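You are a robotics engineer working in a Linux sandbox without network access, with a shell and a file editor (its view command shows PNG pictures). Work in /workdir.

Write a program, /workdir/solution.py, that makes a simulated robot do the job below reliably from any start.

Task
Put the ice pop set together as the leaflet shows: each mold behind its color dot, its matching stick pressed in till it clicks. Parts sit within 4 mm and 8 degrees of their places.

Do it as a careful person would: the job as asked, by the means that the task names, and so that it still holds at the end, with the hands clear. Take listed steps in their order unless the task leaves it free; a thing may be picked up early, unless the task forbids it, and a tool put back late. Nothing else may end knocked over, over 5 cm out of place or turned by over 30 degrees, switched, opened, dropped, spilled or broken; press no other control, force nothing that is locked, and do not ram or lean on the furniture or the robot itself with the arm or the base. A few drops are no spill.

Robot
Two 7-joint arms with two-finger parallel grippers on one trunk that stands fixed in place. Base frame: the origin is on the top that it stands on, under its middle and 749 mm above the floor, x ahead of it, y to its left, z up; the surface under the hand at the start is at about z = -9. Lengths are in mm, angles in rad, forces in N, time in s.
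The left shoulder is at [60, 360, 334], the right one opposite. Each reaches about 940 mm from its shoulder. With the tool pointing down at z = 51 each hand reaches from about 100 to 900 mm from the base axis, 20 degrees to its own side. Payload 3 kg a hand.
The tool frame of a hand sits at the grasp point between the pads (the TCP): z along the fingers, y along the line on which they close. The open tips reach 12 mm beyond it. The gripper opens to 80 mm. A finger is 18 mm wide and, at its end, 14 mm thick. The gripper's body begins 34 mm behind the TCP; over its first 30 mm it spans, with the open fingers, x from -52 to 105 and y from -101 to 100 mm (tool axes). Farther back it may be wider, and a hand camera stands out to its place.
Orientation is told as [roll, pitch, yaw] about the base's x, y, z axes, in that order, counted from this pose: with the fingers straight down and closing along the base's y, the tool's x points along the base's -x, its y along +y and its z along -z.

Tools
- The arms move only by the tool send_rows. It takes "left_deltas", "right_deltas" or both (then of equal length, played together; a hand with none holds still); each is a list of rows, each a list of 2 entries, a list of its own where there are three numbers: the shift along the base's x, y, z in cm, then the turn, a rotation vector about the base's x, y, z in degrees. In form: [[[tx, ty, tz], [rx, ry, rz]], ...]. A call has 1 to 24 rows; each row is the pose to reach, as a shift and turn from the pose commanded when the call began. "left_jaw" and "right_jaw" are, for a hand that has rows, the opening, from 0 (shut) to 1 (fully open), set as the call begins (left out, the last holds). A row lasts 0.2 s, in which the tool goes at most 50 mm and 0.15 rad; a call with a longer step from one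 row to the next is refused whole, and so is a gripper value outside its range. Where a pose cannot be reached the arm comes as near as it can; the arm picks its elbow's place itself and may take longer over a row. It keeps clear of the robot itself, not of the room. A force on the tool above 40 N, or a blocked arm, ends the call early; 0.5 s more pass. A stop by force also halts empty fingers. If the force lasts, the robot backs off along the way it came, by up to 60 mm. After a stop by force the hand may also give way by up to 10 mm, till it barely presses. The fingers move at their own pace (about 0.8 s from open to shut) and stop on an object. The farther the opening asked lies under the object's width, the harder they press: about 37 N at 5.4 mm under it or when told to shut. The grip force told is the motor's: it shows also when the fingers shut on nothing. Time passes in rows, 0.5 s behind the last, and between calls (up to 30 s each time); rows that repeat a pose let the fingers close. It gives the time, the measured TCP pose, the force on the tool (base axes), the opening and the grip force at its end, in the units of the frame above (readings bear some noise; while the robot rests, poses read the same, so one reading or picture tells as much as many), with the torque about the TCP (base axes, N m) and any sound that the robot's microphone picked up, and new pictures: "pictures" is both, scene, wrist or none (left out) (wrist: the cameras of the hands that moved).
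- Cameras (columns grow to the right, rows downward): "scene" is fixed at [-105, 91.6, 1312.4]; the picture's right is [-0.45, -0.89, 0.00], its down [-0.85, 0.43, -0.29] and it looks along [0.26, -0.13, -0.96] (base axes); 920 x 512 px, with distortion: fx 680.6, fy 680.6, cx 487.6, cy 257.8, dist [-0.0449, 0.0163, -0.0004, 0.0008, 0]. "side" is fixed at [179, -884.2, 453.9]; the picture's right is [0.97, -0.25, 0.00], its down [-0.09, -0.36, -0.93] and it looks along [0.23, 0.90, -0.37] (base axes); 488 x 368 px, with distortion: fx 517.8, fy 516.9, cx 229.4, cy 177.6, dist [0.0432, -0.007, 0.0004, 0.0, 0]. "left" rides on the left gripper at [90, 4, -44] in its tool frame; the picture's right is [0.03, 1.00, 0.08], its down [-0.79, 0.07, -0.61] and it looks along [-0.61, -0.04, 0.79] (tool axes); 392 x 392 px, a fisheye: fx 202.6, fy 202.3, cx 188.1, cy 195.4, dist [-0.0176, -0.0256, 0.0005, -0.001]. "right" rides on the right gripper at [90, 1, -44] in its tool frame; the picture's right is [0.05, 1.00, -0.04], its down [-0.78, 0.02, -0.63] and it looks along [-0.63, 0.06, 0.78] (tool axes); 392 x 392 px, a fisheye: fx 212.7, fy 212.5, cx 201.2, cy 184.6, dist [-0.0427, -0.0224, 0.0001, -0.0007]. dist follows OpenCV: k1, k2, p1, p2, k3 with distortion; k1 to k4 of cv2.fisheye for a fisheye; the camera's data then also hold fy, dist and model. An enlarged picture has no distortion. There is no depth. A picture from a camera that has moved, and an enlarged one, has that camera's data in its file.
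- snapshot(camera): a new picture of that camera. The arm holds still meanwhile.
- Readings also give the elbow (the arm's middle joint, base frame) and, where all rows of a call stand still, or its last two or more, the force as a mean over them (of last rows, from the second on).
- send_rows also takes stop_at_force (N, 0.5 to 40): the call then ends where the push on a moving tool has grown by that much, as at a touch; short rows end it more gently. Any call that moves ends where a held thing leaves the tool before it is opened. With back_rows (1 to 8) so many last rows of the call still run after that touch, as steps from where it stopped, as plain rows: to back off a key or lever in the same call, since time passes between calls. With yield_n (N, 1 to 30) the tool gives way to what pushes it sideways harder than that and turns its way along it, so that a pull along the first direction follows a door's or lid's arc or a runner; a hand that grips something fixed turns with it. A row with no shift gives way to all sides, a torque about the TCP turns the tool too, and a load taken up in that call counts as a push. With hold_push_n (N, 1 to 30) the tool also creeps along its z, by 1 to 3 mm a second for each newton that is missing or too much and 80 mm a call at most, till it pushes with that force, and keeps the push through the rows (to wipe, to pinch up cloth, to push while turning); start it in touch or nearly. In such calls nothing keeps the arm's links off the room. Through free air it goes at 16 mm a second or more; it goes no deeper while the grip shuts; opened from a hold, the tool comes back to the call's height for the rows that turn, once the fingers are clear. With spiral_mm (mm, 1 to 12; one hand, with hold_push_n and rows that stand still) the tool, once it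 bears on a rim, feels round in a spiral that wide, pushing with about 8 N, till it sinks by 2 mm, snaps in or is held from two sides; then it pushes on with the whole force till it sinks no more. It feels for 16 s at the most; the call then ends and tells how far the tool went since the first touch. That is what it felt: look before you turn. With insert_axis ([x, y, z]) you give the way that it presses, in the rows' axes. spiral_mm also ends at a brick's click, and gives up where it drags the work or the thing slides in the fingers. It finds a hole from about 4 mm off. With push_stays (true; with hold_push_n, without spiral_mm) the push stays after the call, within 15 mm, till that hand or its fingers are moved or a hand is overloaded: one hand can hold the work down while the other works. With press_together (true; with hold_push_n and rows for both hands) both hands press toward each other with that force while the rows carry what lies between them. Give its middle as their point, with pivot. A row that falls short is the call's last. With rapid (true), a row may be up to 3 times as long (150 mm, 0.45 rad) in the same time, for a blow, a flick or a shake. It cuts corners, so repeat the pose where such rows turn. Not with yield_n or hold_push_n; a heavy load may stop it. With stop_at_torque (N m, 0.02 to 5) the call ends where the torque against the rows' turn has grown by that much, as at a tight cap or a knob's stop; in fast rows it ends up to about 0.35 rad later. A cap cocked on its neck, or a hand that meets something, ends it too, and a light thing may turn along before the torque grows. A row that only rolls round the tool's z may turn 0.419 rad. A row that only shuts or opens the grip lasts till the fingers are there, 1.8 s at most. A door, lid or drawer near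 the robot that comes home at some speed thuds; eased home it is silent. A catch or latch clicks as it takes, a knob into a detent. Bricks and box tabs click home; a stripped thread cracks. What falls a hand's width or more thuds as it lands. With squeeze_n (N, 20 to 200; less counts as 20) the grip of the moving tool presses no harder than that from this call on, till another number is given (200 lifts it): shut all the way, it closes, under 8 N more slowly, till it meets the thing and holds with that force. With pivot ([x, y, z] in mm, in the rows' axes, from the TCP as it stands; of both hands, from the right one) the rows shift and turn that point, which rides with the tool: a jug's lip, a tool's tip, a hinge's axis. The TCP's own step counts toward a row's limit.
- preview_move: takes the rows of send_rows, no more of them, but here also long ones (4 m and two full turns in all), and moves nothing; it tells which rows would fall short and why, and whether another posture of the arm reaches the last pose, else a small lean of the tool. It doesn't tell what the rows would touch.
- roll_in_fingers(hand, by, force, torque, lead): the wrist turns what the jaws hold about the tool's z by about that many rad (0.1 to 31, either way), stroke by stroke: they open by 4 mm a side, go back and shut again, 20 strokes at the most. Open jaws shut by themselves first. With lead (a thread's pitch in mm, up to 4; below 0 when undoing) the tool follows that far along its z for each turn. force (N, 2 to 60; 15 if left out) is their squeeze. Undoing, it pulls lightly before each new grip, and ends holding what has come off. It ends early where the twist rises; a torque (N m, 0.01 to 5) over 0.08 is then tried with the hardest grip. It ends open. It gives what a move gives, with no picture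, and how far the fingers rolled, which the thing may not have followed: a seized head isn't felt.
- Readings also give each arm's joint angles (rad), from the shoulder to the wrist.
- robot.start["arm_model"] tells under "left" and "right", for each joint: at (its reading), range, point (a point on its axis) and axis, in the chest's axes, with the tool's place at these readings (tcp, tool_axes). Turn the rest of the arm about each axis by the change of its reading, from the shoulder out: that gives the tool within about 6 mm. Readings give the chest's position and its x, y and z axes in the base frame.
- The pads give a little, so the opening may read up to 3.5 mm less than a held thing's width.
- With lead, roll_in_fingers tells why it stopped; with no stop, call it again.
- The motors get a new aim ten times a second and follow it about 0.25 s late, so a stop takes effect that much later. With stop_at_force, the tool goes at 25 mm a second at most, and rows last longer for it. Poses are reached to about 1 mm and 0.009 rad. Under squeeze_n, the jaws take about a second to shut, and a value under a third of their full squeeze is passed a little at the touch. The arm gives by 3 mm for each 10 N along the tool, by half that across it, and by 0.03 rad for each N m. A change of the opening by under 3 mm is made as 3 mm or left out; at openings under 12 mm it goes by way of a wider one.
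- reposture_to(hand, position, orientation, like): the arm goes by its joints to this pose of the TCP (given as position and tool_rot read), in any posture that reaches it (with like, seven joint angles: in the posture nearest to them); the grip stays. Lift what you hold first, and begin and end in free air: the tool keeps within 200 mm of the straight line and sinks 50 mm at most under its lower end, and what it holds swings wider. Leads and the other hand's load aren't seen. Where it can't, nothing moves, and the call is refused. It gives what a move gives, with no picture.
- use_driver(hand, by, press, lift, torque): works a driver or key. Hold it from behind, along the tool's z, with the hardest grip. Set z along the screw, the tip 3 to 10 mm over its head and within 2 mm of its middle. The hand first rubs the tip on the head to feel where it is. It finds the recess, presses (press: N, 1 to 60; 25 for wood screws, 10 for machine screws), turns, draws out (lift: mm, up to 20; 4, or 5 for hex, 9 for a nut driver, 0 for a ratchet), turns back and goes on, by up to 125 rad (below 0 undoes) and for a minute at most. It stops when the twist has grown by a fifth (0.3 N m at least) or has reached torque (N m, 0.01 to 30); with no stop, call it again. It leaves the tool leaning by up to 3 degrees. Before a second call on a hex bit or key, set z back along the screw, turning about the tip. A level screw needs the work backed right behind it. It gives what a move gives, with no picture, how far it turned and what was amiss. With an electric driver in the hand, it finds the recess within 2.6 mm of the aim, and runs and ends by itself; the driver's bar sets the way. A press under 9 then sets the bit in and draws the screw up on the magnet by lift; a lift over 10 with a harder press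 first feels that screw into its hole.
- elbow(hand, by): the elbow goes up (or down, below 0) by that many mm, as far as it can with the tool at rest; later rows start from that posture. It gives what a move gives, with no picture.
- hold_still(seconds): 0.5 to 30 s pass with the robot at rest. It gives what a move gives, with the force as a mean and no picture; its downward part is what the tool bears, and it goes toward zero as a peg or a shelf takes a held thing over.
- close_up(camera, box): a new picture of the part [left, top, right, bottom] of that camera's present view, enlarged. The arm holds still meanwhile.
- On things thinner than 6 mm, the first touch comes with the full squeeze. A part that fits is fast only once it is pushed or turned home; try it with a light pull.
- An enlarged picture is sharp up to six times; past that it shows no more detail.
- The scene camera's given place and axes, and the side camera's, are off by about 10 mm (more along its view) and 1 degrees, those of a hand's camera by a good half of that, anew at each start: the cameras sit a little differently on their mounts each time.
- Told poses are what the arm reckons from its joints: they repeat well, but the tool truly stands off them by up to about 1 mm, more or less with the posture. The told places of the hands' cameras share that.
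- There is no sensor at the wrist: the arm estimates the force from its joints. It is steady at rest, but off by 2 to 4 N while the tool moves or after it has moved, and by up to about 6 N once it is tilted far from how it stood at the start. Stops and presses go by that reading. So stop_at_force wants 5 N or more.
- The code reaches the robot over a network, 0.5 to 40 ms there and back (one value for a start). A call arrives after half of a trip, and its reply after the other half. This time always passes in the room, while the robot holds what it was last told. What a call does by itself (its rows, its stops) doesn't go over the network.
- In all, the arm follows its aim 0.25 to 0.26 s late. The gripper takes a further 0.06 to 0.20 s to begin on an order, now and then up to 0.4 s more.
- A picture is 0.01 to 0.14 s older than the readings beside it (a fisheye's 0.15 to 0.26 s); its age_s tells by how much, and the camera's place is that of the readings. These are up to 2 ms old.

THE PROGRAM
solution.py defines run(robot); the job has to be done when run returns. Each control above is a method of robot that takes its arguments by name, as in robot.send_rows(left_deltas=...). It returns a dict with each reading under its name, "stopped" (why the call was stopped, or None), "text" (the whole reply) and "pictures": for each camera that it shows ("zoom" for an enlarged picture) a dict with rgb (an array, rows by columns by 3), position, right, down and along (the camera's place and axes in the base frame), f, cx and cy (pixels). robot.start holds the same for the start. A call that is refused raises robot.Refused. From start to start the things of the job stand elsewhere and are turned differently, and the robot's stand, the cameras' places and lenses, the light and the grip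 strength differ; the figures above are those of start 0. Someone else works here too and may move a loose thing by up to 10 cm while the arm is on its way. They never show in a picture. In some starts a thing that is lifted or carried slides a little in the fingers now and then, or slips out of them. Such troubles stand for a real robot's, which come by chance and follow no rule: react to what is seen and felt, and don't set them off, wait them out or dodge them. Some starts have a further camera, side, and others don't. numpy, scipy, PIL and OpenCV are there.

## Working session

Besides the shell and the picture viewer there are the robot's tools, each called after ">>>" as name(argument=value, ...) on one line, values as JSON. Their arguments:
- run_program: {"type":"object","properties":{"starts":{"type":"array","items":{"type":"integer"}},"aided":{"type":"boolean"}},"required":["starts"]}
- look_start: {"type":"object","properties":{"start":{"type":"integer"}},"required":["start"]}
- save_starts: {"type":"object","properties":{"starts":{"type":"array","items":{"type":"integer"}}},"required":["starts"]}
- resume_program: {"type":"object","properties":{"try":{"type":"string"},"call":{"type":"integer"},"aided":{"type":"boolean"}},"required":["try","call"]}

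Start 0 reads:
t: 0.0
left_position: [522.0, 62.2, 354.4]
left_tool_rot: [0.0, 0.0, 0.0]
left_wrist_force: [0.0, 0.0, 0.0]
left_ft_torque: [0.0, 0.0, 0.0]
left_finger_gap: 79.9
left_grasp_force: 0.0
left_joint angles: [0.489, -0.01, 0.082, 2.021, 0.0, 1.129, 0.572]
left_elbow: [126.9, 316.9, 651.0]
right_position: [438.3, -343.5, 305.4]
right_tool_rot: [-0.002, 0.002, 0.0]
right_wrist_force: [0.0, 0.0, 0.0]
right_ft_torque: [0.0, 0.0, 0.0]
right_finger_gap: 79.9
right_grasp_force: 0.1
right_joint angles: [0.04, -0.49, 0.003, 2.635, 0.0, 0.998, 0.042]
right_elbow: [-15.9, -363.1, 652.1]
chest position: [-0.0, 0.2, 334.0]
chest axes: [[1.0, 0.0001, 0.0], [-0.0001, 1.0, 0.0], [0.0, 0.0, 1.0]]
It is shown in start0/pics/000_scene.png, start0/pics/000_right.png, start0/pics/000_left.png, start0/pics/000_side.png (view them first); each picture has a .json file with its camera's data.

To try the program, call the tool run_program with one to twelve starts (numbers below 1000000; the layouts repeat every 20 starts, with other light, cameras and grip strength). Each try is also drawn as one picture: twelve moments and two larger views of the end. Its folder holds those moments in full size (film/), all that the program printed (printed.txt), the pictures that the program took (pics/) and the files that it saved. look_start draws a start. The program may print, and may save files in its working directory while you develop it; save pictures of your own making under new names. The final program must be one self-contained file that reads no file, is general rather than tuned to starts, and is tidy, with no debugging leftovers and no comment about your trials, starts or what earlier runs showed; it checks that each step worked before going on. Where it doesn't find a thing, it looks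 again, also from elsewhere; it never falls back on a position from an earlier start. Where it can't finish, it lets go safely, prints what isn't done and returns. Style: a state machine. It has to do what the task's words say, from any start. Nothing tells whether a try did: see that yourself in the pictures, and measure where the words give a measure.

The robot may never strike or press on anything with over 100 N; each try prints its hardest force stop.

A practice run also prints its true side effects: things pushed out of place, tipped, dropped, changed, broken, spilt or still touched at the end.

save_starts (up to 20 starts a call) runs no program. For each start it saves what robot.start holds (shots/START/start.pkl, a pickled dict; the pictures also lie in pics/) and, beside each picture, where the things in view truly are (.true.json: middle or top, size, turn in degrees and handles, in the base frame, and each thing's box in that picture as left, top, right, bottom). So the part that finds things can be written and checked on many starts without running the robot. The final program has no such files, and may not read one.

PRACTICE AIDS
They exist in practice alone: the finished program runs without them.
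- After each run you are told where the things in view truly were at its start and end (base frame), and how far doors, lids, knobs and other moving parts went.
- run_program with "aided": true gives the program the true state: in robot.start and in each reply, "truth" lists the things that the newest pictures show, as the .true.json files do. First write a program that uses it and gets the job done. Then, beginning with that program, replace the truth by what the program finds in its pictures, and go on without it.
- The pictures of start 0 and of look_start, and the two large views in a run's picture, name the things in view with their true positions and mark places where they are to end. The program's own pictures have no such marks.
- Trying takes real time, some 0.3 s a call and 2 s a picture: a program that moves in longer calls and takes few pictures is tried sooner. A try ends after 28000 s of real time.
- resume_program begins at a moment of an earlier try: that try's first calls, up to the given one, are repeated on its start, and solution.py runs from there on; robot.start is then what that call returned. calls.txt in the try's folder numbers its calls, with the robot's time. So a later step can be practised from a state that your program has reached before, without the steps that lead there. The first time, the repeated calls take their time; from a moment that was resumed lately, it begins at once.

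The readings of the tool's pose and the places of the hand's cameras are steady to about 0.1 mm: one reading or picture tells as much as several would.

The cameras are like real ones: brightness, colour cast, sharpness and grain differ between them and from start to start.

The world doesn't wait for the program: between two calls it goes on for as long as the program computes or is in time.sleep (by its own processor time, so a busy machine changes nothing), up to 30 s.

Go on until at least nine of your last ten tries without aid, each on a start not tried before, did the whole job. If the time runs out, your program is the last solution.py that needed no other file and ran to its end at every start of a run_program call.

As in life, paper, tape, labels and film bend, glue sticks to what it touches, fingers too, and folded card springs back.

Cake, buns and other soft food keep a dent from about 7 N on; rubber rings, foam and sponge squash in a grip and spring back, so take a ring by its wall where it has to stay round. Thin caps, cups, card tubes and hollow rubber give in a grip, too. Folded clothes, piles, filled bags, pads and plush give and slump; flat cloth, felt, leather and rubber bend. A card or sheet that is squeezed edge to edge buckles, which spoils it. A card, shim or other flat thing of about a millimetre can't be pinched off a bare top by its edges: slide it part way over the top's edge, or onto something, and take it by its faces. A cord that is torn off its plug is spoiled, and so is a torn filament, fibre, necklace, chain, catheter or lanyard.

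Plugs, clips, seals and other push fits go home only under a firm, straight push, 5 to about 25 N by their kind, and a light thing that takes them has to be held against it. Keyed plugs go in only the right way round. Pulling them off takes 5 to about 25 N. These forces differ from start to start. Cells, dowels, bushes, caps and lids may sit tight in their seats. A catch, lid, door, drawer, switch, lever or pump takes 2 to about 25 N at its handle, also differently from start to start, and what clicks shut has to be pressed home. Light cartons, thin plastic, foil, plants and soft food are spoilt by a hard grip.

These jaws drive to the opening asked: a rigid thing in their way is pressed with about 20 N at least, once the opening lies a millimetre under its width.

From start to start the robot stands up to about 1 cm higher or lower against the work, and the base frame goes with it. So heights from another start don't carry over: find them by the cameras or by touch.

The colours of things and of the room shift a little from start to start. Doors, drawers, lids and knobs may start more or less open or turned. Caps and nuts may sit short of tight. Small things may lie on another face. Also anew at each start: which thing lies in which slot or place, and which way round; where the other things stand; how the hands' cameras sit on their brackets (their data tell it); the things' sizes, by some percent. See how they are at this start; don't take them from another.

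```bash
cd /workdir; ls -laR . | head -50; for f in start0/pics/*.json; do echo $f; cat $f; echo; done
```

```text
.:
total 16
drwxr-xr-x  4 agent agent 4096 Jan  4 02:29 .
drwxr-xr-x 22 root  root  4096 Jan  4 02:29 ..
drwxr-xr-x  2 agent agent 4096 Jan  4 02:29 pics
drwxr-xr-x  3 agent agent 4096 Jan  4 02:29 start0

./pics:
total 8
drwxr-xr-x 2 agent agent 4096 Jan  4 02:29 .
drwxr-xr-x 4 agent agent 4096 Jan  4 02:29 ..

./start0:
total 12
drwxr-xr-x 3 agent agent 4096 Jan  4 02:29 .
drwxr-xr-x 4 agent agent 4096 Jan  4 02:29 ..
drwxr-xr-x 2 agent agent 4096 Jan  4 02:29 pics

./start0/pics:
total 1408
drwxr-xr-x 2 agent agent   4096 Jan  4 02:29 .
drwxr-xr-x 3 agent agent   4096 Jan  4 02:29 ..
-rw-r--r-- 1 agent agent    273 Jan  1  1970 000_left.json
-rw-r--r-- 1 agent agent 257846 Jan  1  1970 000_left.png
-rw-r--r-- 1 agent agent    273 Jan  1  1970 000_right.json
-rw-r--r-- 1 agent agent 230436 Jan  1  1970 000_right.png
-rw-r--r-- 1 agent agent    276 Jan  1  1970 000_scene.json
-rw-r--r-- 1 agent agent 656765 Jan  1  1970 000_scene.png
-rw-r--r-- 1 agent agent    269 Jan  1  1970 000_side.json
-rw-r--r-- 1 agent agent 263650 Jan  1  1970 000_side.png
start0/pics/000_left.json
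{"position": [431.9, 66.7, 398.2], "right": [-0.0283, 0.9964, -0.0792], "down": [0.7912, 0.0708, 0.6074], "along": [0.6109, -0.0454, -0.7904], "f": 202.6, "cx": 188.1, "cy": 195.4, "fy": 202.3, "dist": [-0.0176, -0.0256, 0.0005, -0.001], "model": "fisheye", "age_s": 0.216}
start0/pics/000_right.json
{"position": [346.9, -343.0, 350.1], "right": [-0.0492, 0.9982, 0.0354], "down": [0.7783, 0.0161, 0.6277], "along": [0.626, 0.0584, -0.7776], "f": 212.7, "cx": 201.2, "cy": 184.6, "fy": 212.5, "dist": [-0.0427, -0.0224, 0.0001, -0.0007], "model": "fisheye", "age_s": 0.225}
start0/pics/000_scene.json
{"position": [-105.0, 91.6, 1312.4], "right": [-0.4529, -0.8915, 0.0], "down": [-0.8529, 0.4333, -0.2911], "along": [0.2595, -0.1318, -0.9567], "f": 680.6, "cx": 487.6, "cy": 257.8, "fy": 680.6, "dist": [-0.0449, 0.0163, -0.0004, 0.0008, 0], "model": "radial", "age_s": 0.089}
start0/pics/000_side.json
{"position": [179.0, -884.2, 453.9], "right": [0.9682, -0.2504, 0.0], "down": [-0.0935, -0.3617, -0.9276], "along": [0.2322, 0.898, -0.3736], "f": 517.8, "cx": 229.4, "cy": 177.6, "fy": 516.9, "dist": [0.0432, -0.007, 0.0004, 0.0, 0], "model": "radial", "age_s": 0.071}
```

View /workdir/start0/pics/000_scene.png

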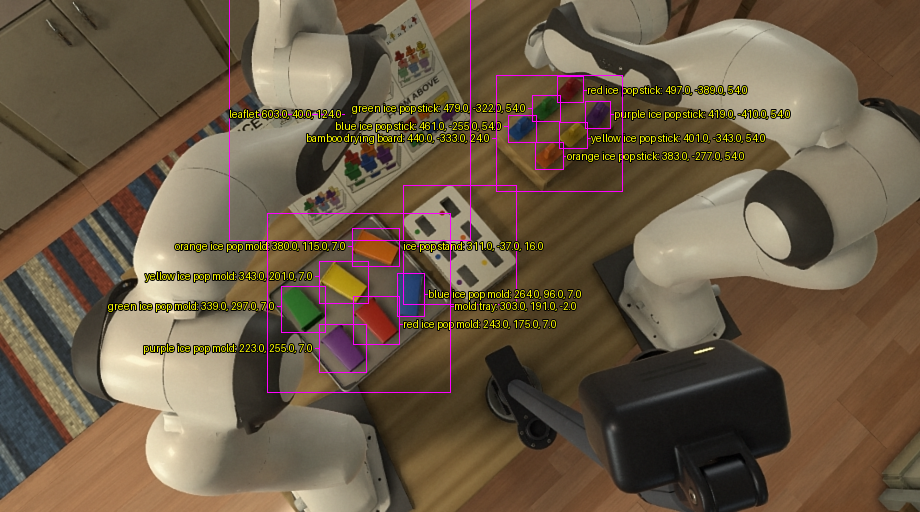

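View /workdir/start0/pics/000_right.png

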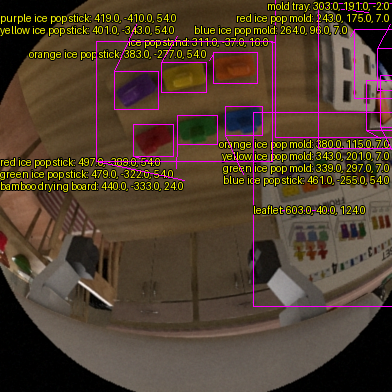

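View /workdir/start0/pics/000_left.png

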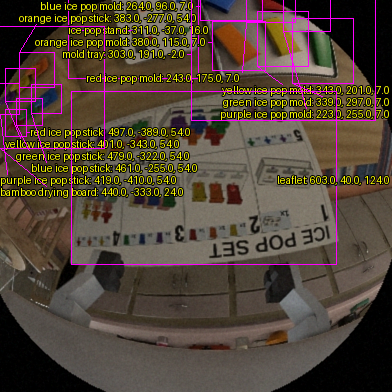

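View /workdir/start0/pics/000_side.png

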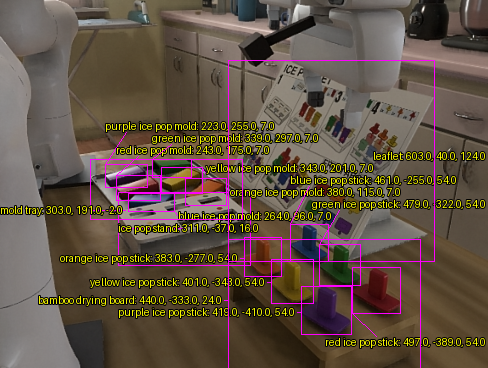

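>>> save_starts(starts=[0,1,2,3,4,5,6,7,8,9,10,11,12,13,14,15,16,17,18,19])

```text
shots/0: start.pkl, pics/000_scene.true.json, pics/000_right.true.json, pics/000_left.true.json, pics/000_side.true.json
shots/1: start.pkl, pics/000_scene.true.json, pics/000_right.true.json, pics/000_left.true.json, pics/000_side.true.json
shots/2: start.pkl, pics/000_scene.true.json, pics/000_right.true.json, pics/000_left.true.json, pics/000_side.true.json
shots/3: start.pkl, pics/000_scene.true.json, pics/000_right.true.json, pics/000_left.true.json, pics/000_side.true.json
shots/4: start.pkl, pics/000_scene.true.json, pics/000_right.true.json, pics/000_left.true.json, pics/000_side.true.json
shots/5: start.pkl, pics/000_scene.true.json, pics/000_right.true.json, pics/000_left.true.json, pics/000_side.true.json
shots/6: start.pkl, pics/000_scene.true.json, pics/000_right.true.json, pics/000_left.true.json, pics/000_side.true.json
shots/7: start.pkl, pics/000_scene.true.json, pics/000_right.true.json, pics/000_left.true.json, pics/000_side.true.json
shots/8: start.pkl, pics/000_scene.true.json, pics/000_right.true.json, pics/000_left.true.json, pics/000_side.true.json
shots/9: start.pkl, pics/000_scene.true.json, pics/000_right.true.json, pics/000_left.true.json, pics/000_side.true.json
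shots/10: start.pkl, pics/000_scene.true.json, pics/000_right.true.json, pics/000_left.true.json, pics/000_side.true.json
shots/11: start.pkl, pics/000_scene.true.json, pics/000_right.true.json, pics/000_left.true.json, pics/000_side.true.json
shots/12: start.pkl, pics/000_scene.true.json, pics/000_right.true.json, pics/000_left.true.json, pics/000_side.true.json
shots/13: start.pkl, pics/000_scene.true.json, pics/000_right.true.json, pics/000_left.true.json, pics/000_side.true.json
shots/14: start.pkl, pics/000_scene.true.json, pics/000_right.true.json, pics/000_left.true.json, pics/000_side.true.json
shots/15: start.pkl, pics/000_scene.true.json, pics/000_right.true.json, pics/000_left.true.json, pics/000_side.true.json
shots/16: start.pkl, pics/000_scene.true.json, pics/000_right.true.json, pics/000_left.true.json, pics/000_side.true.json
shots/17: start.pkl, pics/000_scene.true.json, pics/000_right.true.json, pics/000_left.true.json, pics/000_side.true.json
shots/18: start.pkl, pics/000_scene.true.json, pics/000_right.true.json, pics/000_left.true.json, pics/000_side.true.json
shots/19: start.pkl, pics/000_scene.true.json, pics/000_right.true.json, pics/000_left.true.json, pics/000_side.true.json
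```

>>> look_start(start=1)

```text
t: 0.0
left_position: [462.7, 318.7, 311.5]
left_tool_rot: [0.0, 0.002, 0.0]
left_wrist_force: [0.0, 0.0, 0.0]
left_ft_torque: [0.0, 0.0, 0.0]
left_finger_gap: 80.0
left_grasp_force: 0.1
left_joint angles: [0.044, -0.41, 0.058, 2.552, 0.026, 1.002, 0.08]
left_elbow: [9.0, 357.2, 657.0]
right_position: [522.2, -82.4, 356.6]
right_tool_rot: [0.0, 0.0, -0.002]
right_wrist_force: [0.0, 0.0, 0.0]
right_ft_torque: [0.0, 0.0, 0.0]
right_finger_gap: 80.0
right_grasp_force: 0.1
right_joint angles: [0.438, -0.044, 0.101, 2.056, 0.005, 1.129, 0.539]
right_elbow: [117.9, -323.9, 653.1]
chest position: [0.1, -0.0, 334.0]
chest axes: [[1.0, 0.0, 0.0], [0.0, 1.0, 0.0], [0.0, 0.0, 1.0]]
pictures: runs/002_start1/pics/000_scene.png, runs/002_start1/pics/000_right.png, runs/002_start1/pics/000_left.png, runs/002_start1/pics/000_side.png
```

```bash
cd /workdir; cat shots/0/pics/000_scene.true.json; python3 -c "
import pickle
d=pickle.load(open('shots/0/start.pkl','rb'))
for k,v in d.items():
    if k!='pictures': print(k,':',v)
    else:
        for c,p in v.items(): print(c,{a:(b.shape if a=='rgb' else b) for a,b in p.items()})
"; nproc; free -g; python3 -c "import cv2,scipy,numpy,sys;print(cv2.__version__,scipy.__version__,numpy.__version__,sys.version)"; pip list 2>/dev/null
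```

```text
{"time_s": 0.0, "things": [{"name": "ice pop stand", "centre": [311.0, -37.0, 16.0], "size": [213.0, 127.0, 49.0], "yaw": -168.0, "tilt": 0, "foot_top_z": [-9.0, 40.0], "box": [403, 185, 516, 304]}, {"name": "red ice pop mold", "centre": [243.0, 175.0, 7.0], "size": [52.0, 29.0, 83.0], "yaw": 105.0, "tilt": 86, "foot_top_z": [-11.0, 25.0], "box": [353, 296, 399, 344]}, {"name": "orange ice pop mold", "centre": [380.0, 115.0, 7.0], "size": [52.0, 29.0, 83.0], "yaw": 130.0, "tilt": 86, "foot_top_z": [-11.0, 25.0], "box": [352, 228, 399, 266]}, {"name": "yellow ice pop mold", "centre": [343.0, 201.0, 7.0], "size": [52.0, 29.0, 83.0], "yaw": 121.0, "tilt": 86, "foot_top_z": [-11.0, 25.0], "box": [319, 261, 368, 303]}, {"name": "green ice pop mold", "centre": [339.0, 297.0, 7.0], "size": [52.0, 29.0, 83.0], "yaw": -76.0, "tilt": 86, "foot_top_z": [-11.0, 25.0], "box": [281, 286, 325, 332]}, {"name": "blue ice pop mold", "centre": [264.0, 96.0, 7.0], "size": [52.0, 29.0, 83.0], "yaw": 62.0, "tilt": 86, "foot_top_z": [-11.0, 25.0], "box": [397, 273, 424, 316]}, {"name": "purple ice pop mold", "centre": [223.0, 255.0, 7.0], "size": [52.0, 29.0, 83.0], "yaw": 105.0, "tilt": 86, "foot_top_z": [-11.0, 25.0], "box": [319, 324, 366, 372]}, {"name": "red ice pop stick", "centre": [497.0, -389.0, 54.0], "size": [55.0, 32.0, 97.0], "yaw": -66.0, "tilt": 0, "foot_top_z": [6.0, 103.0], "box": [557, 76, 583, 102]}, {"name": "orange ice pop stick", "centre": [383.0, -277.0, 54.0], "size": [55.0, 32.0, 97.0], "yaw": -75.0, "tilt": 0, "foot_top_z": [6.0, 103.0], "box": [535, 142, 563, 169]}, {"name": "yellow ice pop stick", "centre": [401.0, -343.0, 54.0], "size": [55.0, 32.0, 97.0], "yaw": 105.0, "tilt": 0, "foot_top_z": [6.0, 103.0], "box": [559, 122, 587, 148]}, {"name": "green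 ice pop stick", "centre": [479.0, -322.0, 54.0], "size": [55.0, 32.0, 97.0], "yaw": -75.0, "tilt": 0, "foot_top_z": [6.0, 103.0], "box": [532, 95, 560, 121]}, {"name": "blue ice pop stick", "centre": [461.0, -255.0, 54.0], "size": [55.0, 32.0, 97.0], "yaw": 106.0, "tilt": 0, "foot_top_z": [6.0, 103.0], "box": [508, 115, 536, 142]}, {"name": "purple ice pop stick", "centre": [419.0, -410.0, 54.0], "size": [55.0, 32.0, 97.0], "yaw": 119.0, "tilt": 0, "foot_top_z": [6.0, 103.0], "box": [585, 101, 610, 128]}, {"name": "bamboo drying board", "centre": [440.0, -333.0, 24.0], "size": [223.0, 152.0, 65.0], "yaw": -75.0, "tilt": 0, "foot_top_z": [-9.0, 56.0], "box": [496, 75, 622, 191]}, {"name": "leaflet", "centre": [603.0, 40.0, 124.0], "size": [420.0, 193.0, 265.0], "yaw": -75.0, "tilt": 0, "foot_top_z": [-9.0, 257.0], "box": [229, -4, 470, 240]}, {"name": "mold tray", "centre": [303.0, 191.0, -2.0], "size": [270.0, 260.0, 13.0], "yaw": -75.0, "tilt": 0, "foot_top_z": [-9.0, 4.0], "box": [267, 213, 450, 392]}]}stopped : None
text : t: 0.0
left_position: [522.0, 62.2, 354.4]
left_tool_rot: [0.0, 0.0, 0.0]
left_wrist_force: [0.0, 0.0, 0.0]
left_ft_torque: [0.0, 0.0, 0.0]
left_finger_gap: 79.9
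left_grasp_force: 0.0
left_joint angles: [0.489, -0.01, 0.082, 2.021, 0.0, 1.129, 0.572]
left_elbow: [126.9, 316.9, 651.0]
right_position: [438.3, -343.5, 305.4]
right_tool_rot: [-0.002, 0.002, 0.0]
right_wrist_force: [0.0, 0.0, 0.0]
right_ft_torque: [0.0, 0.0, 0.0]
right_finger_gap: 79.9
right_grasp_force: 0.1
right_joint angles: [0.04, -0.49, 0.003, 2.635, 0.0, 0.998, 0.042]
right_elbow: [-15.9, -363.1, 652.1]
chest position: [-0.0, 0.2, 334.0]
chest axes: [[1.0, 0.0001, 0.0], [-0.0001, 1.0, 0.0], [0.0, 0.0, 1.0]]
t : 0.0
left_position : [522.0, 62.2, 354.4]
left_tool_rot : [0.0, 0.0, 0.0]
left_wrist_force : [0.0, 0.0, 0.0]
left_ft_torque : [0.0, 0.0, 0.0]
left_finger_gap : 79.9
left_grasp_force : 0.0
left_joint angles : [0.489, -0.01, 0.082, 2.021, 0.0, 1.129, 0.572]
left_elbow : [126.9, 316.9, 651.0]
right_position : [438.3, -343.5, 305.4]
right_tool_rot : [-0.002, 0.002, 0.0]
right_wrist_force : [0.0, 0.0, 0.0]
right_ft_torque : [0.0, 0.0, 0.0]
right_finger_gap : 79.9
right_grasp_force : 0.1
right_joint angles : [0.04, -0.49, 0.003, 2.635, 0.0, 0.998, 0.042]
right_elbow : [-15.9, -363.1, 652.1]
chest position : [-0.0, 0.2, 334.0]
chest axes : [[1.0, 0.0001, 0.0], [-0.0001, 1.0, 0.0], [0.0, 0.0, 1.0]]
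scene {'position': array([-105. ,   91.6, 1312.4]), 'right': array([-0.4529, -0.8915,  0.    ]), 'down': array([-0.8529,  0.4333, -0.2911]), 'along': array([ 0.2595, -0.1318, -0.9567]), 'f': 680.6, 'cx': 487.6, 'cy': 257.8, 'fy': 680.6, 'dist': array([-0.0449,  0.0163, -0.0004,  0.0008,  0.    ]), 'model': 'radial', 'age_s': 0.089, 'rgb': (512, 920, 3)}
right {'position': array([ 346.9, -343. ,  350.1]), 'right': array([-0.0492,  0.9982,  0.0354]), 'down': array([0.7783, 0.0161, 0.6277]), 'along': array([ 0.626 ,  0.0584, -0.7776]), 'f': 212.7, 'cx': 201.2, 'cy': 184.6, 'fy': 212.5, 'dist': array([-0.0427, -0.0224,  0.0001, -0.0007]), 'model': 'fisheye', 'age_s': 0.225, 'rgb': (392, 392, 3)}
left {'position': array([431.9,  66.7, 398.2]), 'right': array([-0.0283,  0.9964, -0.0792]), 'down': array([0.7912, 0.0708, 0.6074]), 'along': array([ 0.6109, -0.0454, -0.7904]), 'f': 202.6, 'cx': 188.1, 'cy': 195.4, 'fy': 202.3, 'dist': array([-0.0176, -0.0256,  0.0005, -0.001 ]), 'model': 'fisheye', 'age_s': 0.216, 'rgb': (392, 392, 3)}
side {'position': array([ 179. , -884.2,  453.9]), 'right': array([ 0.9682, -0.2504,  0.    ]), 'down': array([-0.0935, -0.3617, -0.9276]), 'along': array([ 0.2322,  0.898 , -0.3736]), 'f': 517.8, 'cx': 229.4, 'cy': 177.6, 'fy': 516.9, 'dist': array([ 0.0432, -0.007 ,  0.0004,  0.    ,  0.    ]), 'model': 'radial', 'age_s': 0.071, 'rgb': (368, 488, 3)}
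arm_model : {'left': {'at': [0.48956, -0.00977, 0.08273, 2.02196, 0.00087, 1.12923, 0.57177], 'range': [[-2.86234, 2.86234], [-1.72788, 1.72788], [-2.86234, 2.86234], [0.10472, 3.03687], [-2.86234, 2.86234], [-0.57596, 3.12414], [-3.64774, 2.07694]], 'point': [[60.0, 360.0, 0.0], [60.0, 360.0, 0.0], [57.3, 361.4, 316.0], [126.6, 316.8, 316.8], [448.2, 109.7, 227.4], [448.2, 109.7, 227.4], [522.2, 62.1, 120.4]], 'axis': [[0.0, 0.0, -1.0], [0.4702, 0.8826, 0.0], [0.0086, -0.0046, -1.0], [0.5416, 0.8407, 0.0008], [-0.7603, 0.4894, 0.4272], [0.5413, 0.8409, 0.0], [-0.0003, 0.0001, 1.0]], 'slides': [False, False, False, False, False, False, False], 'tcp': [522.2, 62.1, 20.4], 'tool_axes': [[-1.0, 0.0001, -0.0003], [0.0001, 1.0, -0.0001], [0.0003, -0.0001, -1.0]]}, 'right': {'at': [0.04049, -0.49096, 0.00332, 2.63545, 0.0007, 0.99833, 0.04241], 'range': [[-2.86234, 2.86234], [-1.72788, 1.72788], [-2.86234, 2.86234], [0.10472, 3.03687], [-2.86234, 2.86234], [-0.57596, 3.12414], [-3.64774, 2.07694]], 'point': [[60.0, -360.0, 0.0], [60.0, -360.0, 0.0], [-88.9, -366.0, 278.7], [-16.2, -362.8, 317.6], [350.8, -347.1, 178.5], [350.8, -347.1, 178.5], [438.6, -343.4, 71.4]], 'axis': [[0.0, 0.0, 1.0], [-0.0405, 0.9992, 0.0], [-0.4711, -0.0191, 0.8819], [-0.0434, 0.9991, -0.0016], [0.8392, 0.0356, -0.5427], [-0.043, 0.9991, -0.001], [-0.0011, -0.001, -1.0]], 'slides': [False, False, False, False, False, False, False], 'tcp': [438.5, -343.5, -28.6], 'tool_axes': [[-1.0, -0.0007, 0.0011], [-0.0007, 1.0, -0.001], [-0.0011, -0.001, -1.0]]}}
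2
               total        used        free      shared  buff/cache   available
Mem:               3           0           3           0           0           3
Swap:              0           0           0
4.12.0 1.16.1 2.3.5 3.13.15 (main, Aug  5 2026, 12:25:43) [GCC 15.3.0]
```

View /workdir/runs/002_start1/pics/000_scene.png

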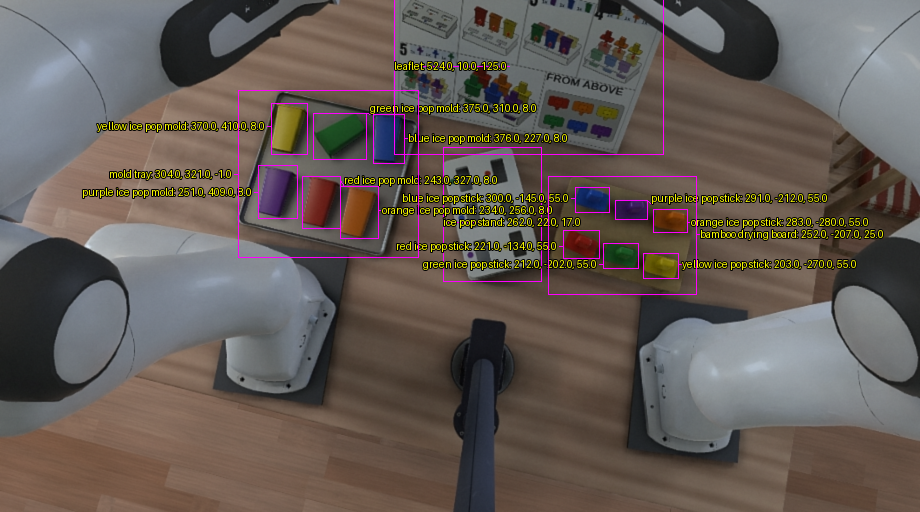

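```bash
cd /workdir; mkdir -p dev; cat > dev/overview.py <<'E'
import pickle,json,numpy as np,cv2
ims=[]
for s in range(20):
    d=pickle.load(open(f'shots/{s}/start.pkl','rb'))
    p=d['pictures']
    T={}
    for c in p:
        for t in json.load(open(f'shots/{s}/pics/000_{c}.true.json'))['things']: T[t['name']]=t
    print(s,'cams',{c:(p[c]['rgb'].shape[:2],p[c]['f']) for c in p},'scene',p['scene']['position'], 'L',d['left_position'],'R',d['right_position'])
    for n in ['ice pop stand','mold tray','bamboo drying board','leaflet','red ice pop mold','red ice pop stick']:
        t=T[n];print('   ',n,t['centre'],t['size'],t['yaw'],t['tilt'],t['foot_top_z'])
    print('    other',[n for n in T if not any(k in n for k in ['ice pop','tray','board','leaflet'])])
    im=p['scene']['rgb'][:,:,::-1].copy()
    cv2.putText(im,str(s),(10,40),0,1.5,(0,255,255),3)
    ims.append(cv2.resize(im,(640,356),interpolation=cv2.INTER_AREA))
for k in range(2):
    I=ims[k*10:k*10+10]+[ims[0]*0]*2
    cv2.imwrite(f'dev/ov{k}.jpg',np.vstack([np.hstack(I[i*3:i*3+3]) for i in range(4)]))
E
python3 dev/overview.py
```

```text
0 cams {'scene': ((512, 920), 680.6), 'right': ((392, 392), 212.7), 'left': ((392, 392), 202.6), 'side': ((368, 488), 517.8)} scene [-105.    91.6 1312.4] L [522.0, 62.2, 354.4] R [438.3, -343.5, 305.4]
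    ice pop stand [311.0, -37.0, 16.0] [213.0, 127.0, 49.0] -168.0 0 [-9.0, 40.0]
    mold tray [303.0, 191.0, -2.0] [270.0, 260.0, 13.0] -75.0 0 [-9.0, 4.0]
    bamboo drying board [440.0, -333.0, 24.0] [223.0, 152.0, 65.0] -75.0 0 [-9.0, 56.0]
    leaflet [603.0, 40.0, 124.0] [420.0, 193.0, 265.0] -75.0 0 [-9.0, 257.0]
    red ice pop mold [243.0, 175.0, 7.0] [52.0, 29.0, 83.0] 105.0 86 [-11.0, 25.0]
    red ice pop stick [497.0, -389.0, 54.0] [55.0, 32.0, 97.0] -66.0 0 [6.0, 103.0]
    other []
1 cams {'scene': ((512, 920), 590.0), 'right': ((392, 392), 222.0), 'left': ((392, 392), 202.0), 'side': ((368, 488), 457.2)} scene [ 1.1300e+01 -6.0000e-01  1.0414e+03] L [462.7, 318.7, 311.5] R [522.2, -82.4, 356.6]
    ice pop stand [262.0, 22.0, 17.0] [211.0, 125.0, 48.0] -159.0 0 [-7.0, 41.0]
    mold tray [304.0, 321.0, -1.0] [270.0, 260.0, 13.0] -95.0 0 [-7.0, 6.0]
    bamboo drying board [252.0, -207.0, 25.0] [221.0, 151.0, 64.0] -97.0 0 [-7.0, 57.0]
    leaflet [524.0, 10.0, 125.0] [420.0, 193.0, 265.0] -94.0 0 [-7.0, 258.0]
    red ice pop mold [243.0, 327.0, 8.0] [51.0, 29.0, 82.0] 85.0 86 [-9.0, 26.0]
    red ice pop stick [221.0, -134.0, 55.0] [54.0, 32.0, 96.0] 73.0 0 [7.0, 103.0]
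    other []
2 cams {'scene': ((512, 920), 680.6), 'right': ((392, 392), 218.0), 'left': ((392, 392), 216.7), 'side': ((368, 488), 394.1)} scene [  69.   122.2 1018. ] L [542.3, 288.8, 296.3] R [479.8, -219.6, 310.5]
    ice pop stand [278.0, -6.0, 16.0] [206.0, 122.0, 47.0] 93.0 0 [-7.0, 40.0]
    mold tray [406.0, 255.0, -1.0] [257.0, 248.0, 13.0] -102.0 0 [-7.0, 6.0]
    bamboo drying board [277.0, -288.0, 24.0] [215.0, 147.0, 63.0] -90.0 0 [-7.0, 55.0]
    leaflet [593.0, -63.0, 125.0] [420.0, 193.0, 265.0] -102.0 0 [-7.0, 258.0]
    red ice pop mold [348.0, 268.0, 8.0] [50.0, 28.0, 80.0] 78.0 86 [-9.0, 25.0]
    red ice pop stick [238.0, -288.0, 53.0] [53.0, 31.0, 94.0] -90.0 0 [6.0, 100.0]
    other []
3 cams {'scene': ((512, 920), 343.7), 'right': ((392, 392), 202.4), 'left': ((392, 392), 209.9), 'side': ((368, 488), 497.6)} scene [-94.7 -17.4 877.7] L [647.1, 98.7, 300.3] R [471.8, -339.0, 358.7]
    ice pop stand [271.0, -104.0, 19.0] [220.0, 131.0, 50.0] 2.0 0 [-6.0, 44.0]Traceback (most recent call last):
  File "/workdir/dev/overview.py", line 11, in <module>
    t=T[n];print('   ',n,t['centre'],t['size'],t['yaw'],t['tilt'],t['foot_top_z'])
      ~^^^
KeyError: 'mold tray'
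```

View /workdir/dev/ov0.jpg

```text
The path /workdir/dev/ov0.jpg does not exist. Please provide a valid path.
```

```bash
cd /workdir; cat > dev/overview.py <<'E'
import pickle,json,numpy as np,cv2
ims=[]
for s in range(20):
    d=pickle.load(open(f'shots/{s}/start.pkl','rb'))
    p=d['pictures']
    T={}
    for c in p:
        for t in json.load(open(f'shots/{s}/pics/000_{c}.true.json'))['things']: T[t['name']]=t
    print(s,'cams',{c:int(p[c]['f']) for c in p},'scene',p['scene']['position'].round(), 'L',np.round(d['left_position']),'R',np.round(d['right_position']))
    for n in T:
        if 'ice pop mold' in n or 'ice pop stick' in n: continue
        t=T[n];print('   ',n,*map(int,t['centre']),'|',*map(int,t['size']),'|',t['yaw'])
    print('    molds',[(n[:3],int(t['centre'][2]),t['tilt']) for n,t in T.items() if 'pop mold' in n],'sticks',[(int(t['centre'][2]),t['tilt']) for n,t in T.items() if 'pop stick' in n])
    im=p['scene']['rgb'][:,:,::-1].copy()
    cv2.putText(im,str(s),(10,40),0,1.5,(0,255,255),3)
    ims.append(cv2.resize(im,(640,356),interpolation=cv2.INTER_AREA))
for k in range(2):
    I=ims[k*10:k*10+10]+[ims[0]*0]*2
    cv2.imwrite(f'dev/ov{k}.jpg',np.vstack([np.hstack(I[i*3:i*3+3]) for i in range(4)]))
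E
python3 dev/overview.py
```

```text
0 cams {'scene': 680, 'right': 212, 'left': 202, 'side': 517} scene [-105.   92. 1312.] L [522.  62. 354.] R [ 438. -344.  305.]
    ice pop stand 311 -37 16 | 213 127 49 | -168.0
    bamboo drying board 440 -333 24 | 223 152 65 | -75.0
    leaflet 603 40 124 | 420 193 265 | -75.0
    mold tray 303 191 -2 | 270 260 13 | -75.0
    molds [('red', 7, 86), ('ora', 7, 86), ('yel', 7, 86), ('gre', 7, 86), ('blu', 7, 86), ('pur', 7, 86)] sticks [(54, 0), (54, 0), (54, 0), (54, 0), (54, 0), (54, 0)]
1 cams {'scene': 590, 'right': 222, 'left': 202, 'side': 457} scene [ 1.100e+01 -1.000e+00  1.041e+03] L [463. 319. 312.] R [522. -82. 357.]
    ice pop stand 262 22 17 | 211 125 48 | -159.0
    leaflet 524 10 125 | 420 193 265 | -94.0
    mold tray 304 321 -1 | 270 260 13 | -95.0
    bamboo drying board 252 -207 25 | 221 151 64 | -97.0
    molds [('red', 8, 86), ('ora', 8, 86), ('yel', 8, 86), ('gre', 8, 86), ('blu', 8, 86), ('pur', 8, 86)] sticks [(55, 0), (55, 0), (55, 0), (55, 0), (55, 0), (55, 0)]
2 cams {'scene': 680, 'right': 218, 'left': 216, 'side': 394} scene [  69.  122. 1018.] L [542. 289. 296.] R [ 480. -220.  310.]
    ice pop stand 278 -6 16 | 206 122 47 | 93.0
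    leaflet 593 -63 125 | 420 193 265 | -102.0
    mold tray 406 255 -1 | 257 248 13 | -102.0
    bamboo drying board 277 -288 24 | 215 147 63 | -90.0
    molds [('red', 8, 86), ('ora', 8, 86), ('yel', 8, 86), ('gre', 8, 86), ('blu', 8, 86), ('pur', 8, 86)] sticks [(53, 0), (53, 0), (53, 0), (53, 0), (53, 0), (53, 0)]
3 cams {'scene': 343, 'right': 202, 'left': 209, 'side': 497} scene [-95. -17. 878.] L [647.  99. 300.] R [ 472. -339.  359.]
    ice pop stand 271 -104 19 | 220 131 50 | 2.0
    leaflet 552 33 127 | 420 193 265 | -88.0
    bamboo drying board 266 -378 28 | 230 157 67 | -75.0
    molds [('red', 10, 86), ('ora', 10, 86), ('yel', 10, 86), ('gre', 10, 86), ('blu', 10, 86), ('pur', 10, 86)] sticks [(59, 0), (59, 0), (59, 0), (59, 0), (59, 0), (59, 0)]
4 cams {'scene': 660, 'right': 217, 'left': 209, 'side': 425} scene [ -21.  -19. 1012.] L [494. 263. 261.] R [ 519. -164.  298.]
    ice pop stand 291 -2 20 | 221 132 51 | 4.0
    leaflet 586 22 127 | 420 193 265 | -92.0
    mold tray 333 302 2 | 263 253 14 | -90.0
    bamboo drying board 325 -248 29 | 232 158 67 | -90.0
    molds [('red', 11, 86), ('ora', 11, 86), ('yel', 11, 86), ('gre', 11, 86), ('blu', 11, 86), ('pur', 11, 86)] sticks [(60, 0), (60, 0), (60, 0), (60, 0), (60, 0), (60, 0)]
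5 cams {'scene': 673, 'right': 210, 'left': 219, 'side': 456} scene [-29.  79. 977.] L [502. 465. 279.] R [485.   6. 321.]
    ice pop stand 364 92 20 | 199 118 45 | -74.0
    leaflet 636 94 130 | 420 193 265 | -88.0
    mold tray 359 364 4 | 255 246 13 | -88.0
    bamboo drying board 367 -158 28 | 208 142 61 | -89.0
    molds [('red', 12, 86), ('ora', 12, 86), ('yel', 12, 86), ('gre', 12, 86), ('blu', 12, 86), ('pur', 12, 86)] sticks [(56, 0), (56, 0), (56, 0), (56, 0), (56, 0), (56, 0)]
6 cams {'scene': 680, 'right': 208, 'left': 207, 'side': 468} scene [ 121.   91. 1050.] L [580. 333. 354.] R [ 546. -247.  262.]
    ice pop stand 320 14 22 | 217 129 50 | 29.0
    bamboo drying board 369 -282 30 | 227 155 66 | -89.0
    leaflet 630 -12 130 | 420 193 265 | -90.0
    mold tray 372 274 5 | 270 260 15 | -89.0
    molds [('red', 14, 86), ('ora', 14, 86), ('yel', 14, 86), ('gre', 14, 86), ('blu', 14, 86), ('pur', 14, 86)] sticks [(61, 0), (61, 0), (61, 0), (61, 0), (61, 0), (61, 0)]
7 cams {'scene': 546, 'right': 201, 'left': 213, 'side': 497} scene [  86. -183. 1018.] L [531. 243. 335.] R [ 538. -243.  333.]
    ice pop stand 237 27 23 | 213 127 49 | 23.0
    leaflet 565 36 131 | 420 193 265 | -84.0
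    bamboo drying board 330 -258 31 | 223 152 65 | -86.0
    mold tray 290 284 5 | 282 272 13 | -87.0
    molds [('red', 14, 86), ('ora', 14, 86), ('yel', 14, 86), ('gre', 14, 86), ('blu', 14, 86), ('pur', 14, 86)] sticks [(61, 0), (61, 0), (61, 0), (61, 0), (61, 0), (61, 0)]
8 cams {'scene': 565, 'right': 216, 'left': 200, 'side': 421} scene [  30. -135. 1016.] L [636. 175. 338.] R [ 556. -204.  327.]
    ice pop stand 326 3 19 | 223 133 51 | 179.0
    leaflet 593 -47 127 | 420 193 265 | -93.0
    bamboo drying board 300 -278 28 | 234 159 68 | -105.0
    mold tray 370 268 1 | 256 247 14 | -94.0
    molds [('red', 10, 86), ('ora', 10, 86), ('yel', 10, 86), ('gre', 10, 86), ('blu', 10, 86), ('pur', 10, 86)] sticks [(60, 0), (60, 0), (60, 0), (60, 0), (60, 0), (60, 0)]
9 cams {'scene': 408, 'right': 202, 'left': 213, 'side': 477} scene [-98. -14. 874.] L [521. 180. 349.] R [ 539. -224.  361.]
    ice pop stand 216 -36 19 | 216 129 49 | -157.0
    leaflet 511 -101 127 | 420 193 265 | -97.0
    mold tray 293 239 1 | 250 241 13 | -94.0
    bamboo drying board 247 -312 27 | 226 154 66 | -89.0
    molds [('red', 10, 86), ('ora', 10, 86), ('yel', 10, 86), ('gre', 10, 86), ('blu', 10, 86), ('pur', 10, 86)] sticks [(58, 0), (58, 0), (58, 0), (58, 0), (58, 0), (58, 0)]
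10 cams {'scene': 660, 'right': 212, 'left': 206, 'side': 458} scene [ 211.    9. 1074.] L [608. 232. 294.] R [ 565. -234.  274.]
    ice pop stand 380 -5 17 | 227 135 52 | 168.0
    leaflet 614 -24 124 | 420 193 265 | -103.0
    mold tray 412 268 -2 | 279 268 14 | -104.0
    bamboo drying board 285 -255 26 | 238 162 69 | -101.0
    molds [('red', 8, 86), ('ora', 8, 86), ('yel', 8, 86), ('gre', 8, 86), ('blu', 8, 86), ('pur', 8, 86)] sticks [(58, 0), (58, 0), (58, 0), (58, 0), (58, 0), (58, 0)]
11 cams {'scene': 660, 'right': 209, 'left': 198, 'side': 507} scene [  56.  -33. 1045.] L [574. 120. 327.] R [ 494. -317.  290.]
    ice pop stand 362 -120 14 | 208 124 48 | 6.0
    bamboo drying board 378 -351 22 | 218 149 63 | -75.0
    leaflet 613 -26 123 | 420 193 265 | -87.0
    mold tray 328 203 -3 | 285 274 13 | -84.0
    molds [('red', 6, 86), ('ora', 6, 86), ('yel', 6, 86), ('gre', 6, 86), ('blu', 6, 86), ('pur', 6, 86)] sticks [(52, 0), (52, 0), (52, 0), (52, 0), (52, 0), (52, 0)]
12 cams {'scene': 477, 'right': 197, 'left': 210, 'side': 507} scene [ 234.  106. 1078.] L [662.  94. 279.] R [ 585. -338.  294.]
    ice pop stand 361 -81 21 | 225 134 51 | -75.0
    leaflet 593 -93 128 | 420 193 265 | -81.0
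    bamboo drying board 366 -363 30 | 235 160 68 | -74.0
    molds [('red', 12, 86), ('ora', 12, 86), ('yel', 12, 86), ('gre', 12, 86), ('blu', 12, 86), ('pur', 12, 86)] sticks [(62, 0), (62, 0), (62, 0), (62, 0), (62, 0), (62, 0)]
13 cams {'scene': 701, 'right': 206, 'left': 199, 'side': 492} scene [ -47.   21. 1366.] L [554.  44. 343.] R [ 495. -379.  360.]
    ice pop stand 316 -154 23 | 226 135 52 | 35.0
    leaflet 624 -62 130 | 420 193 265 | -82.0
    bamboo drying board 410 -370 32 | 237 162 69 | -82.0
    mold tray 320 169 4 | 289 278 14 | -80.0
    molds [('red', 14, 86), ('ora', 14, 86), ('yel', 14, 86), ('gre', 14, 86), ('blu', 14, 86), ('pur', 14, 86)] sticks [(64, 0), (64, 0), (64, 0), (64, 0), (64, 0), (64, 0)]
14 cams {'scene': 642, 'right': 207, 'left': 199, 'side': 458} scene [ 214.   74. 1050.] L [472. 356. 348.] R [ 627. -184.  346.]
    ice pop stand 297 24 14 | 204 121 47 | 13.0
    leaflet 609 31 123 | 420 193 265 | -79.0
    mold tray 317 313 -2 | 259 250 15 | -82.0
    bamboo drying board 373 -232 21 | 214 146 62 | -81.0
    molds [('red', 6, 86), ('ora', 6, 86), ('yel', 6, 86), ('gre', 6, 86), ('blu', 6, 86), ('pur', 6, 86)] sticks [(51, 0), (51, 0), (51, 0), (51, 0), (51, 0), (51, 0)]
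15 cams {'scene': 654, 'right': 194, 'left': 213, 'side': 523} scene [ -20.  -25. 1008.] L [577.  93. 293.] R [ 414. -371.  289.]
    ice pop stand 278 -99 18 | 201 120 46 | 151.0
    bamboo drying board 314 -334 25 | 211 144 61 | -99.0
    leaflet 602 -75 127 | 420 193 265 | -93.0
    mold tray 348 206 2 | 279 268 14 | -93.0
    molds [('red', 10, 86), ('ora', 10, 86), ('yel', 10, 86), ('gre', 10, 86), ('blu', 10, 86), ('pur', 10, 86)] sticks [(54, 0), (54, 0), (54, 0), (54, 0), (54, 0), (54, 0)]
16 cams {'scene': 660, 'right': 211, 'left': 211, 'side': 425} scene [  40.  -49. 1060.] L [630. 203. 256.] R [ 601. -350.  274.]
    ice pop stand 256 -39 21 | 211 125 48 | -163.0
    leaflet 567 -66 130 | 420 193 265 | -102.0
    mold tray 383 261 4 | 285 275 13 | -103.0
    bamboo drying board 277 -268 29 | 221 151 64 | -106.0
    molds [('red', 13, 86), ('ora', 13, 86), ('yel', 13, 86), ('gre', 13, 86), ('blu', 13, 86), ('pur', 13, 86)] sticks [(59, 0), (59, 0), (59, 0), (59, 0), (59, 0), (59, 0)]
17 cams {'scene': 519, 'right': 211, 'left': 214, 'side': 492} scene [  21.   70. 1019.] L [636. 279. 300.] R [ 492. -213.  326.]
    ice pop stand 399 -50 19 | 213 127 49 | 179.0
    bamboo drying board 428 -264 27 | 223 152 65 | -69.0
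    leaflet 626 36 127 | 420 193 265 | -77.0
    mold tray 311 252 1 | 288 277 14 | -77.0
    molds [('red', 10, 86), ('ora', 10, 86), ('yel', 10, 86), ('gre', 10, 86), ('blu', 10, 86), ('pur', 10, 86)] sticks [(58, 0), (58, 0), (58, 0), (58, 0), (58, 0), (58, 0)]
18 cams {'scene': 627, 'right': 202, 'left': 185, 'side': 456} scene [  15.   86. 1000.] L [562. 160. 363.] R [ 572. -335.  311.]
    ice pop stand 310 -93 22 | 210 125 48 | 6.0
    leaflet 618 -112 131 | 420 193 265 | -91.0
    bamboo drying board 363 -309 30 | 220 150 64 | -105.0
    mold tray 370 224 6 | 252 243 14 | -92.0
    molds [('red', 14, 86), ('ora', 14, 86), ('yel', 14, 86), ('gre', 14, 86), ('blu', 14, 86), ('pur', 14, 86)] sticks [(60, 0), (60, 0), (60, 0), (60, 0), (60, 0), (60, 0)]
19 cams {'scene': 667, 'right': 199, 'left': 208, 'side': 512} scene [  26.  145. 1024.] L [570. 215. 306.] R [ 576. -228.  291.]
    ice pop stand 402 -37 23 | 227 135 52 | 92.0
    leaflet 595 -15 130 | 420 193 265 | -89.0
    bamboo drying board 339 -296 32 | 238 162 69 | -84.0
    mold tray 326 250 4 | 284 273 14 | -88.0
    molds [('red', 14, 86), ('ora', 14, 86), ('yel', 14, 86), ('gre', 14, 86), ('blu', 14, 86), ('pur', 14, 86)] sticks [(64, 0), (64, 0), (64, 0), (64, 0), (64, 0), (64, 0)]
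```

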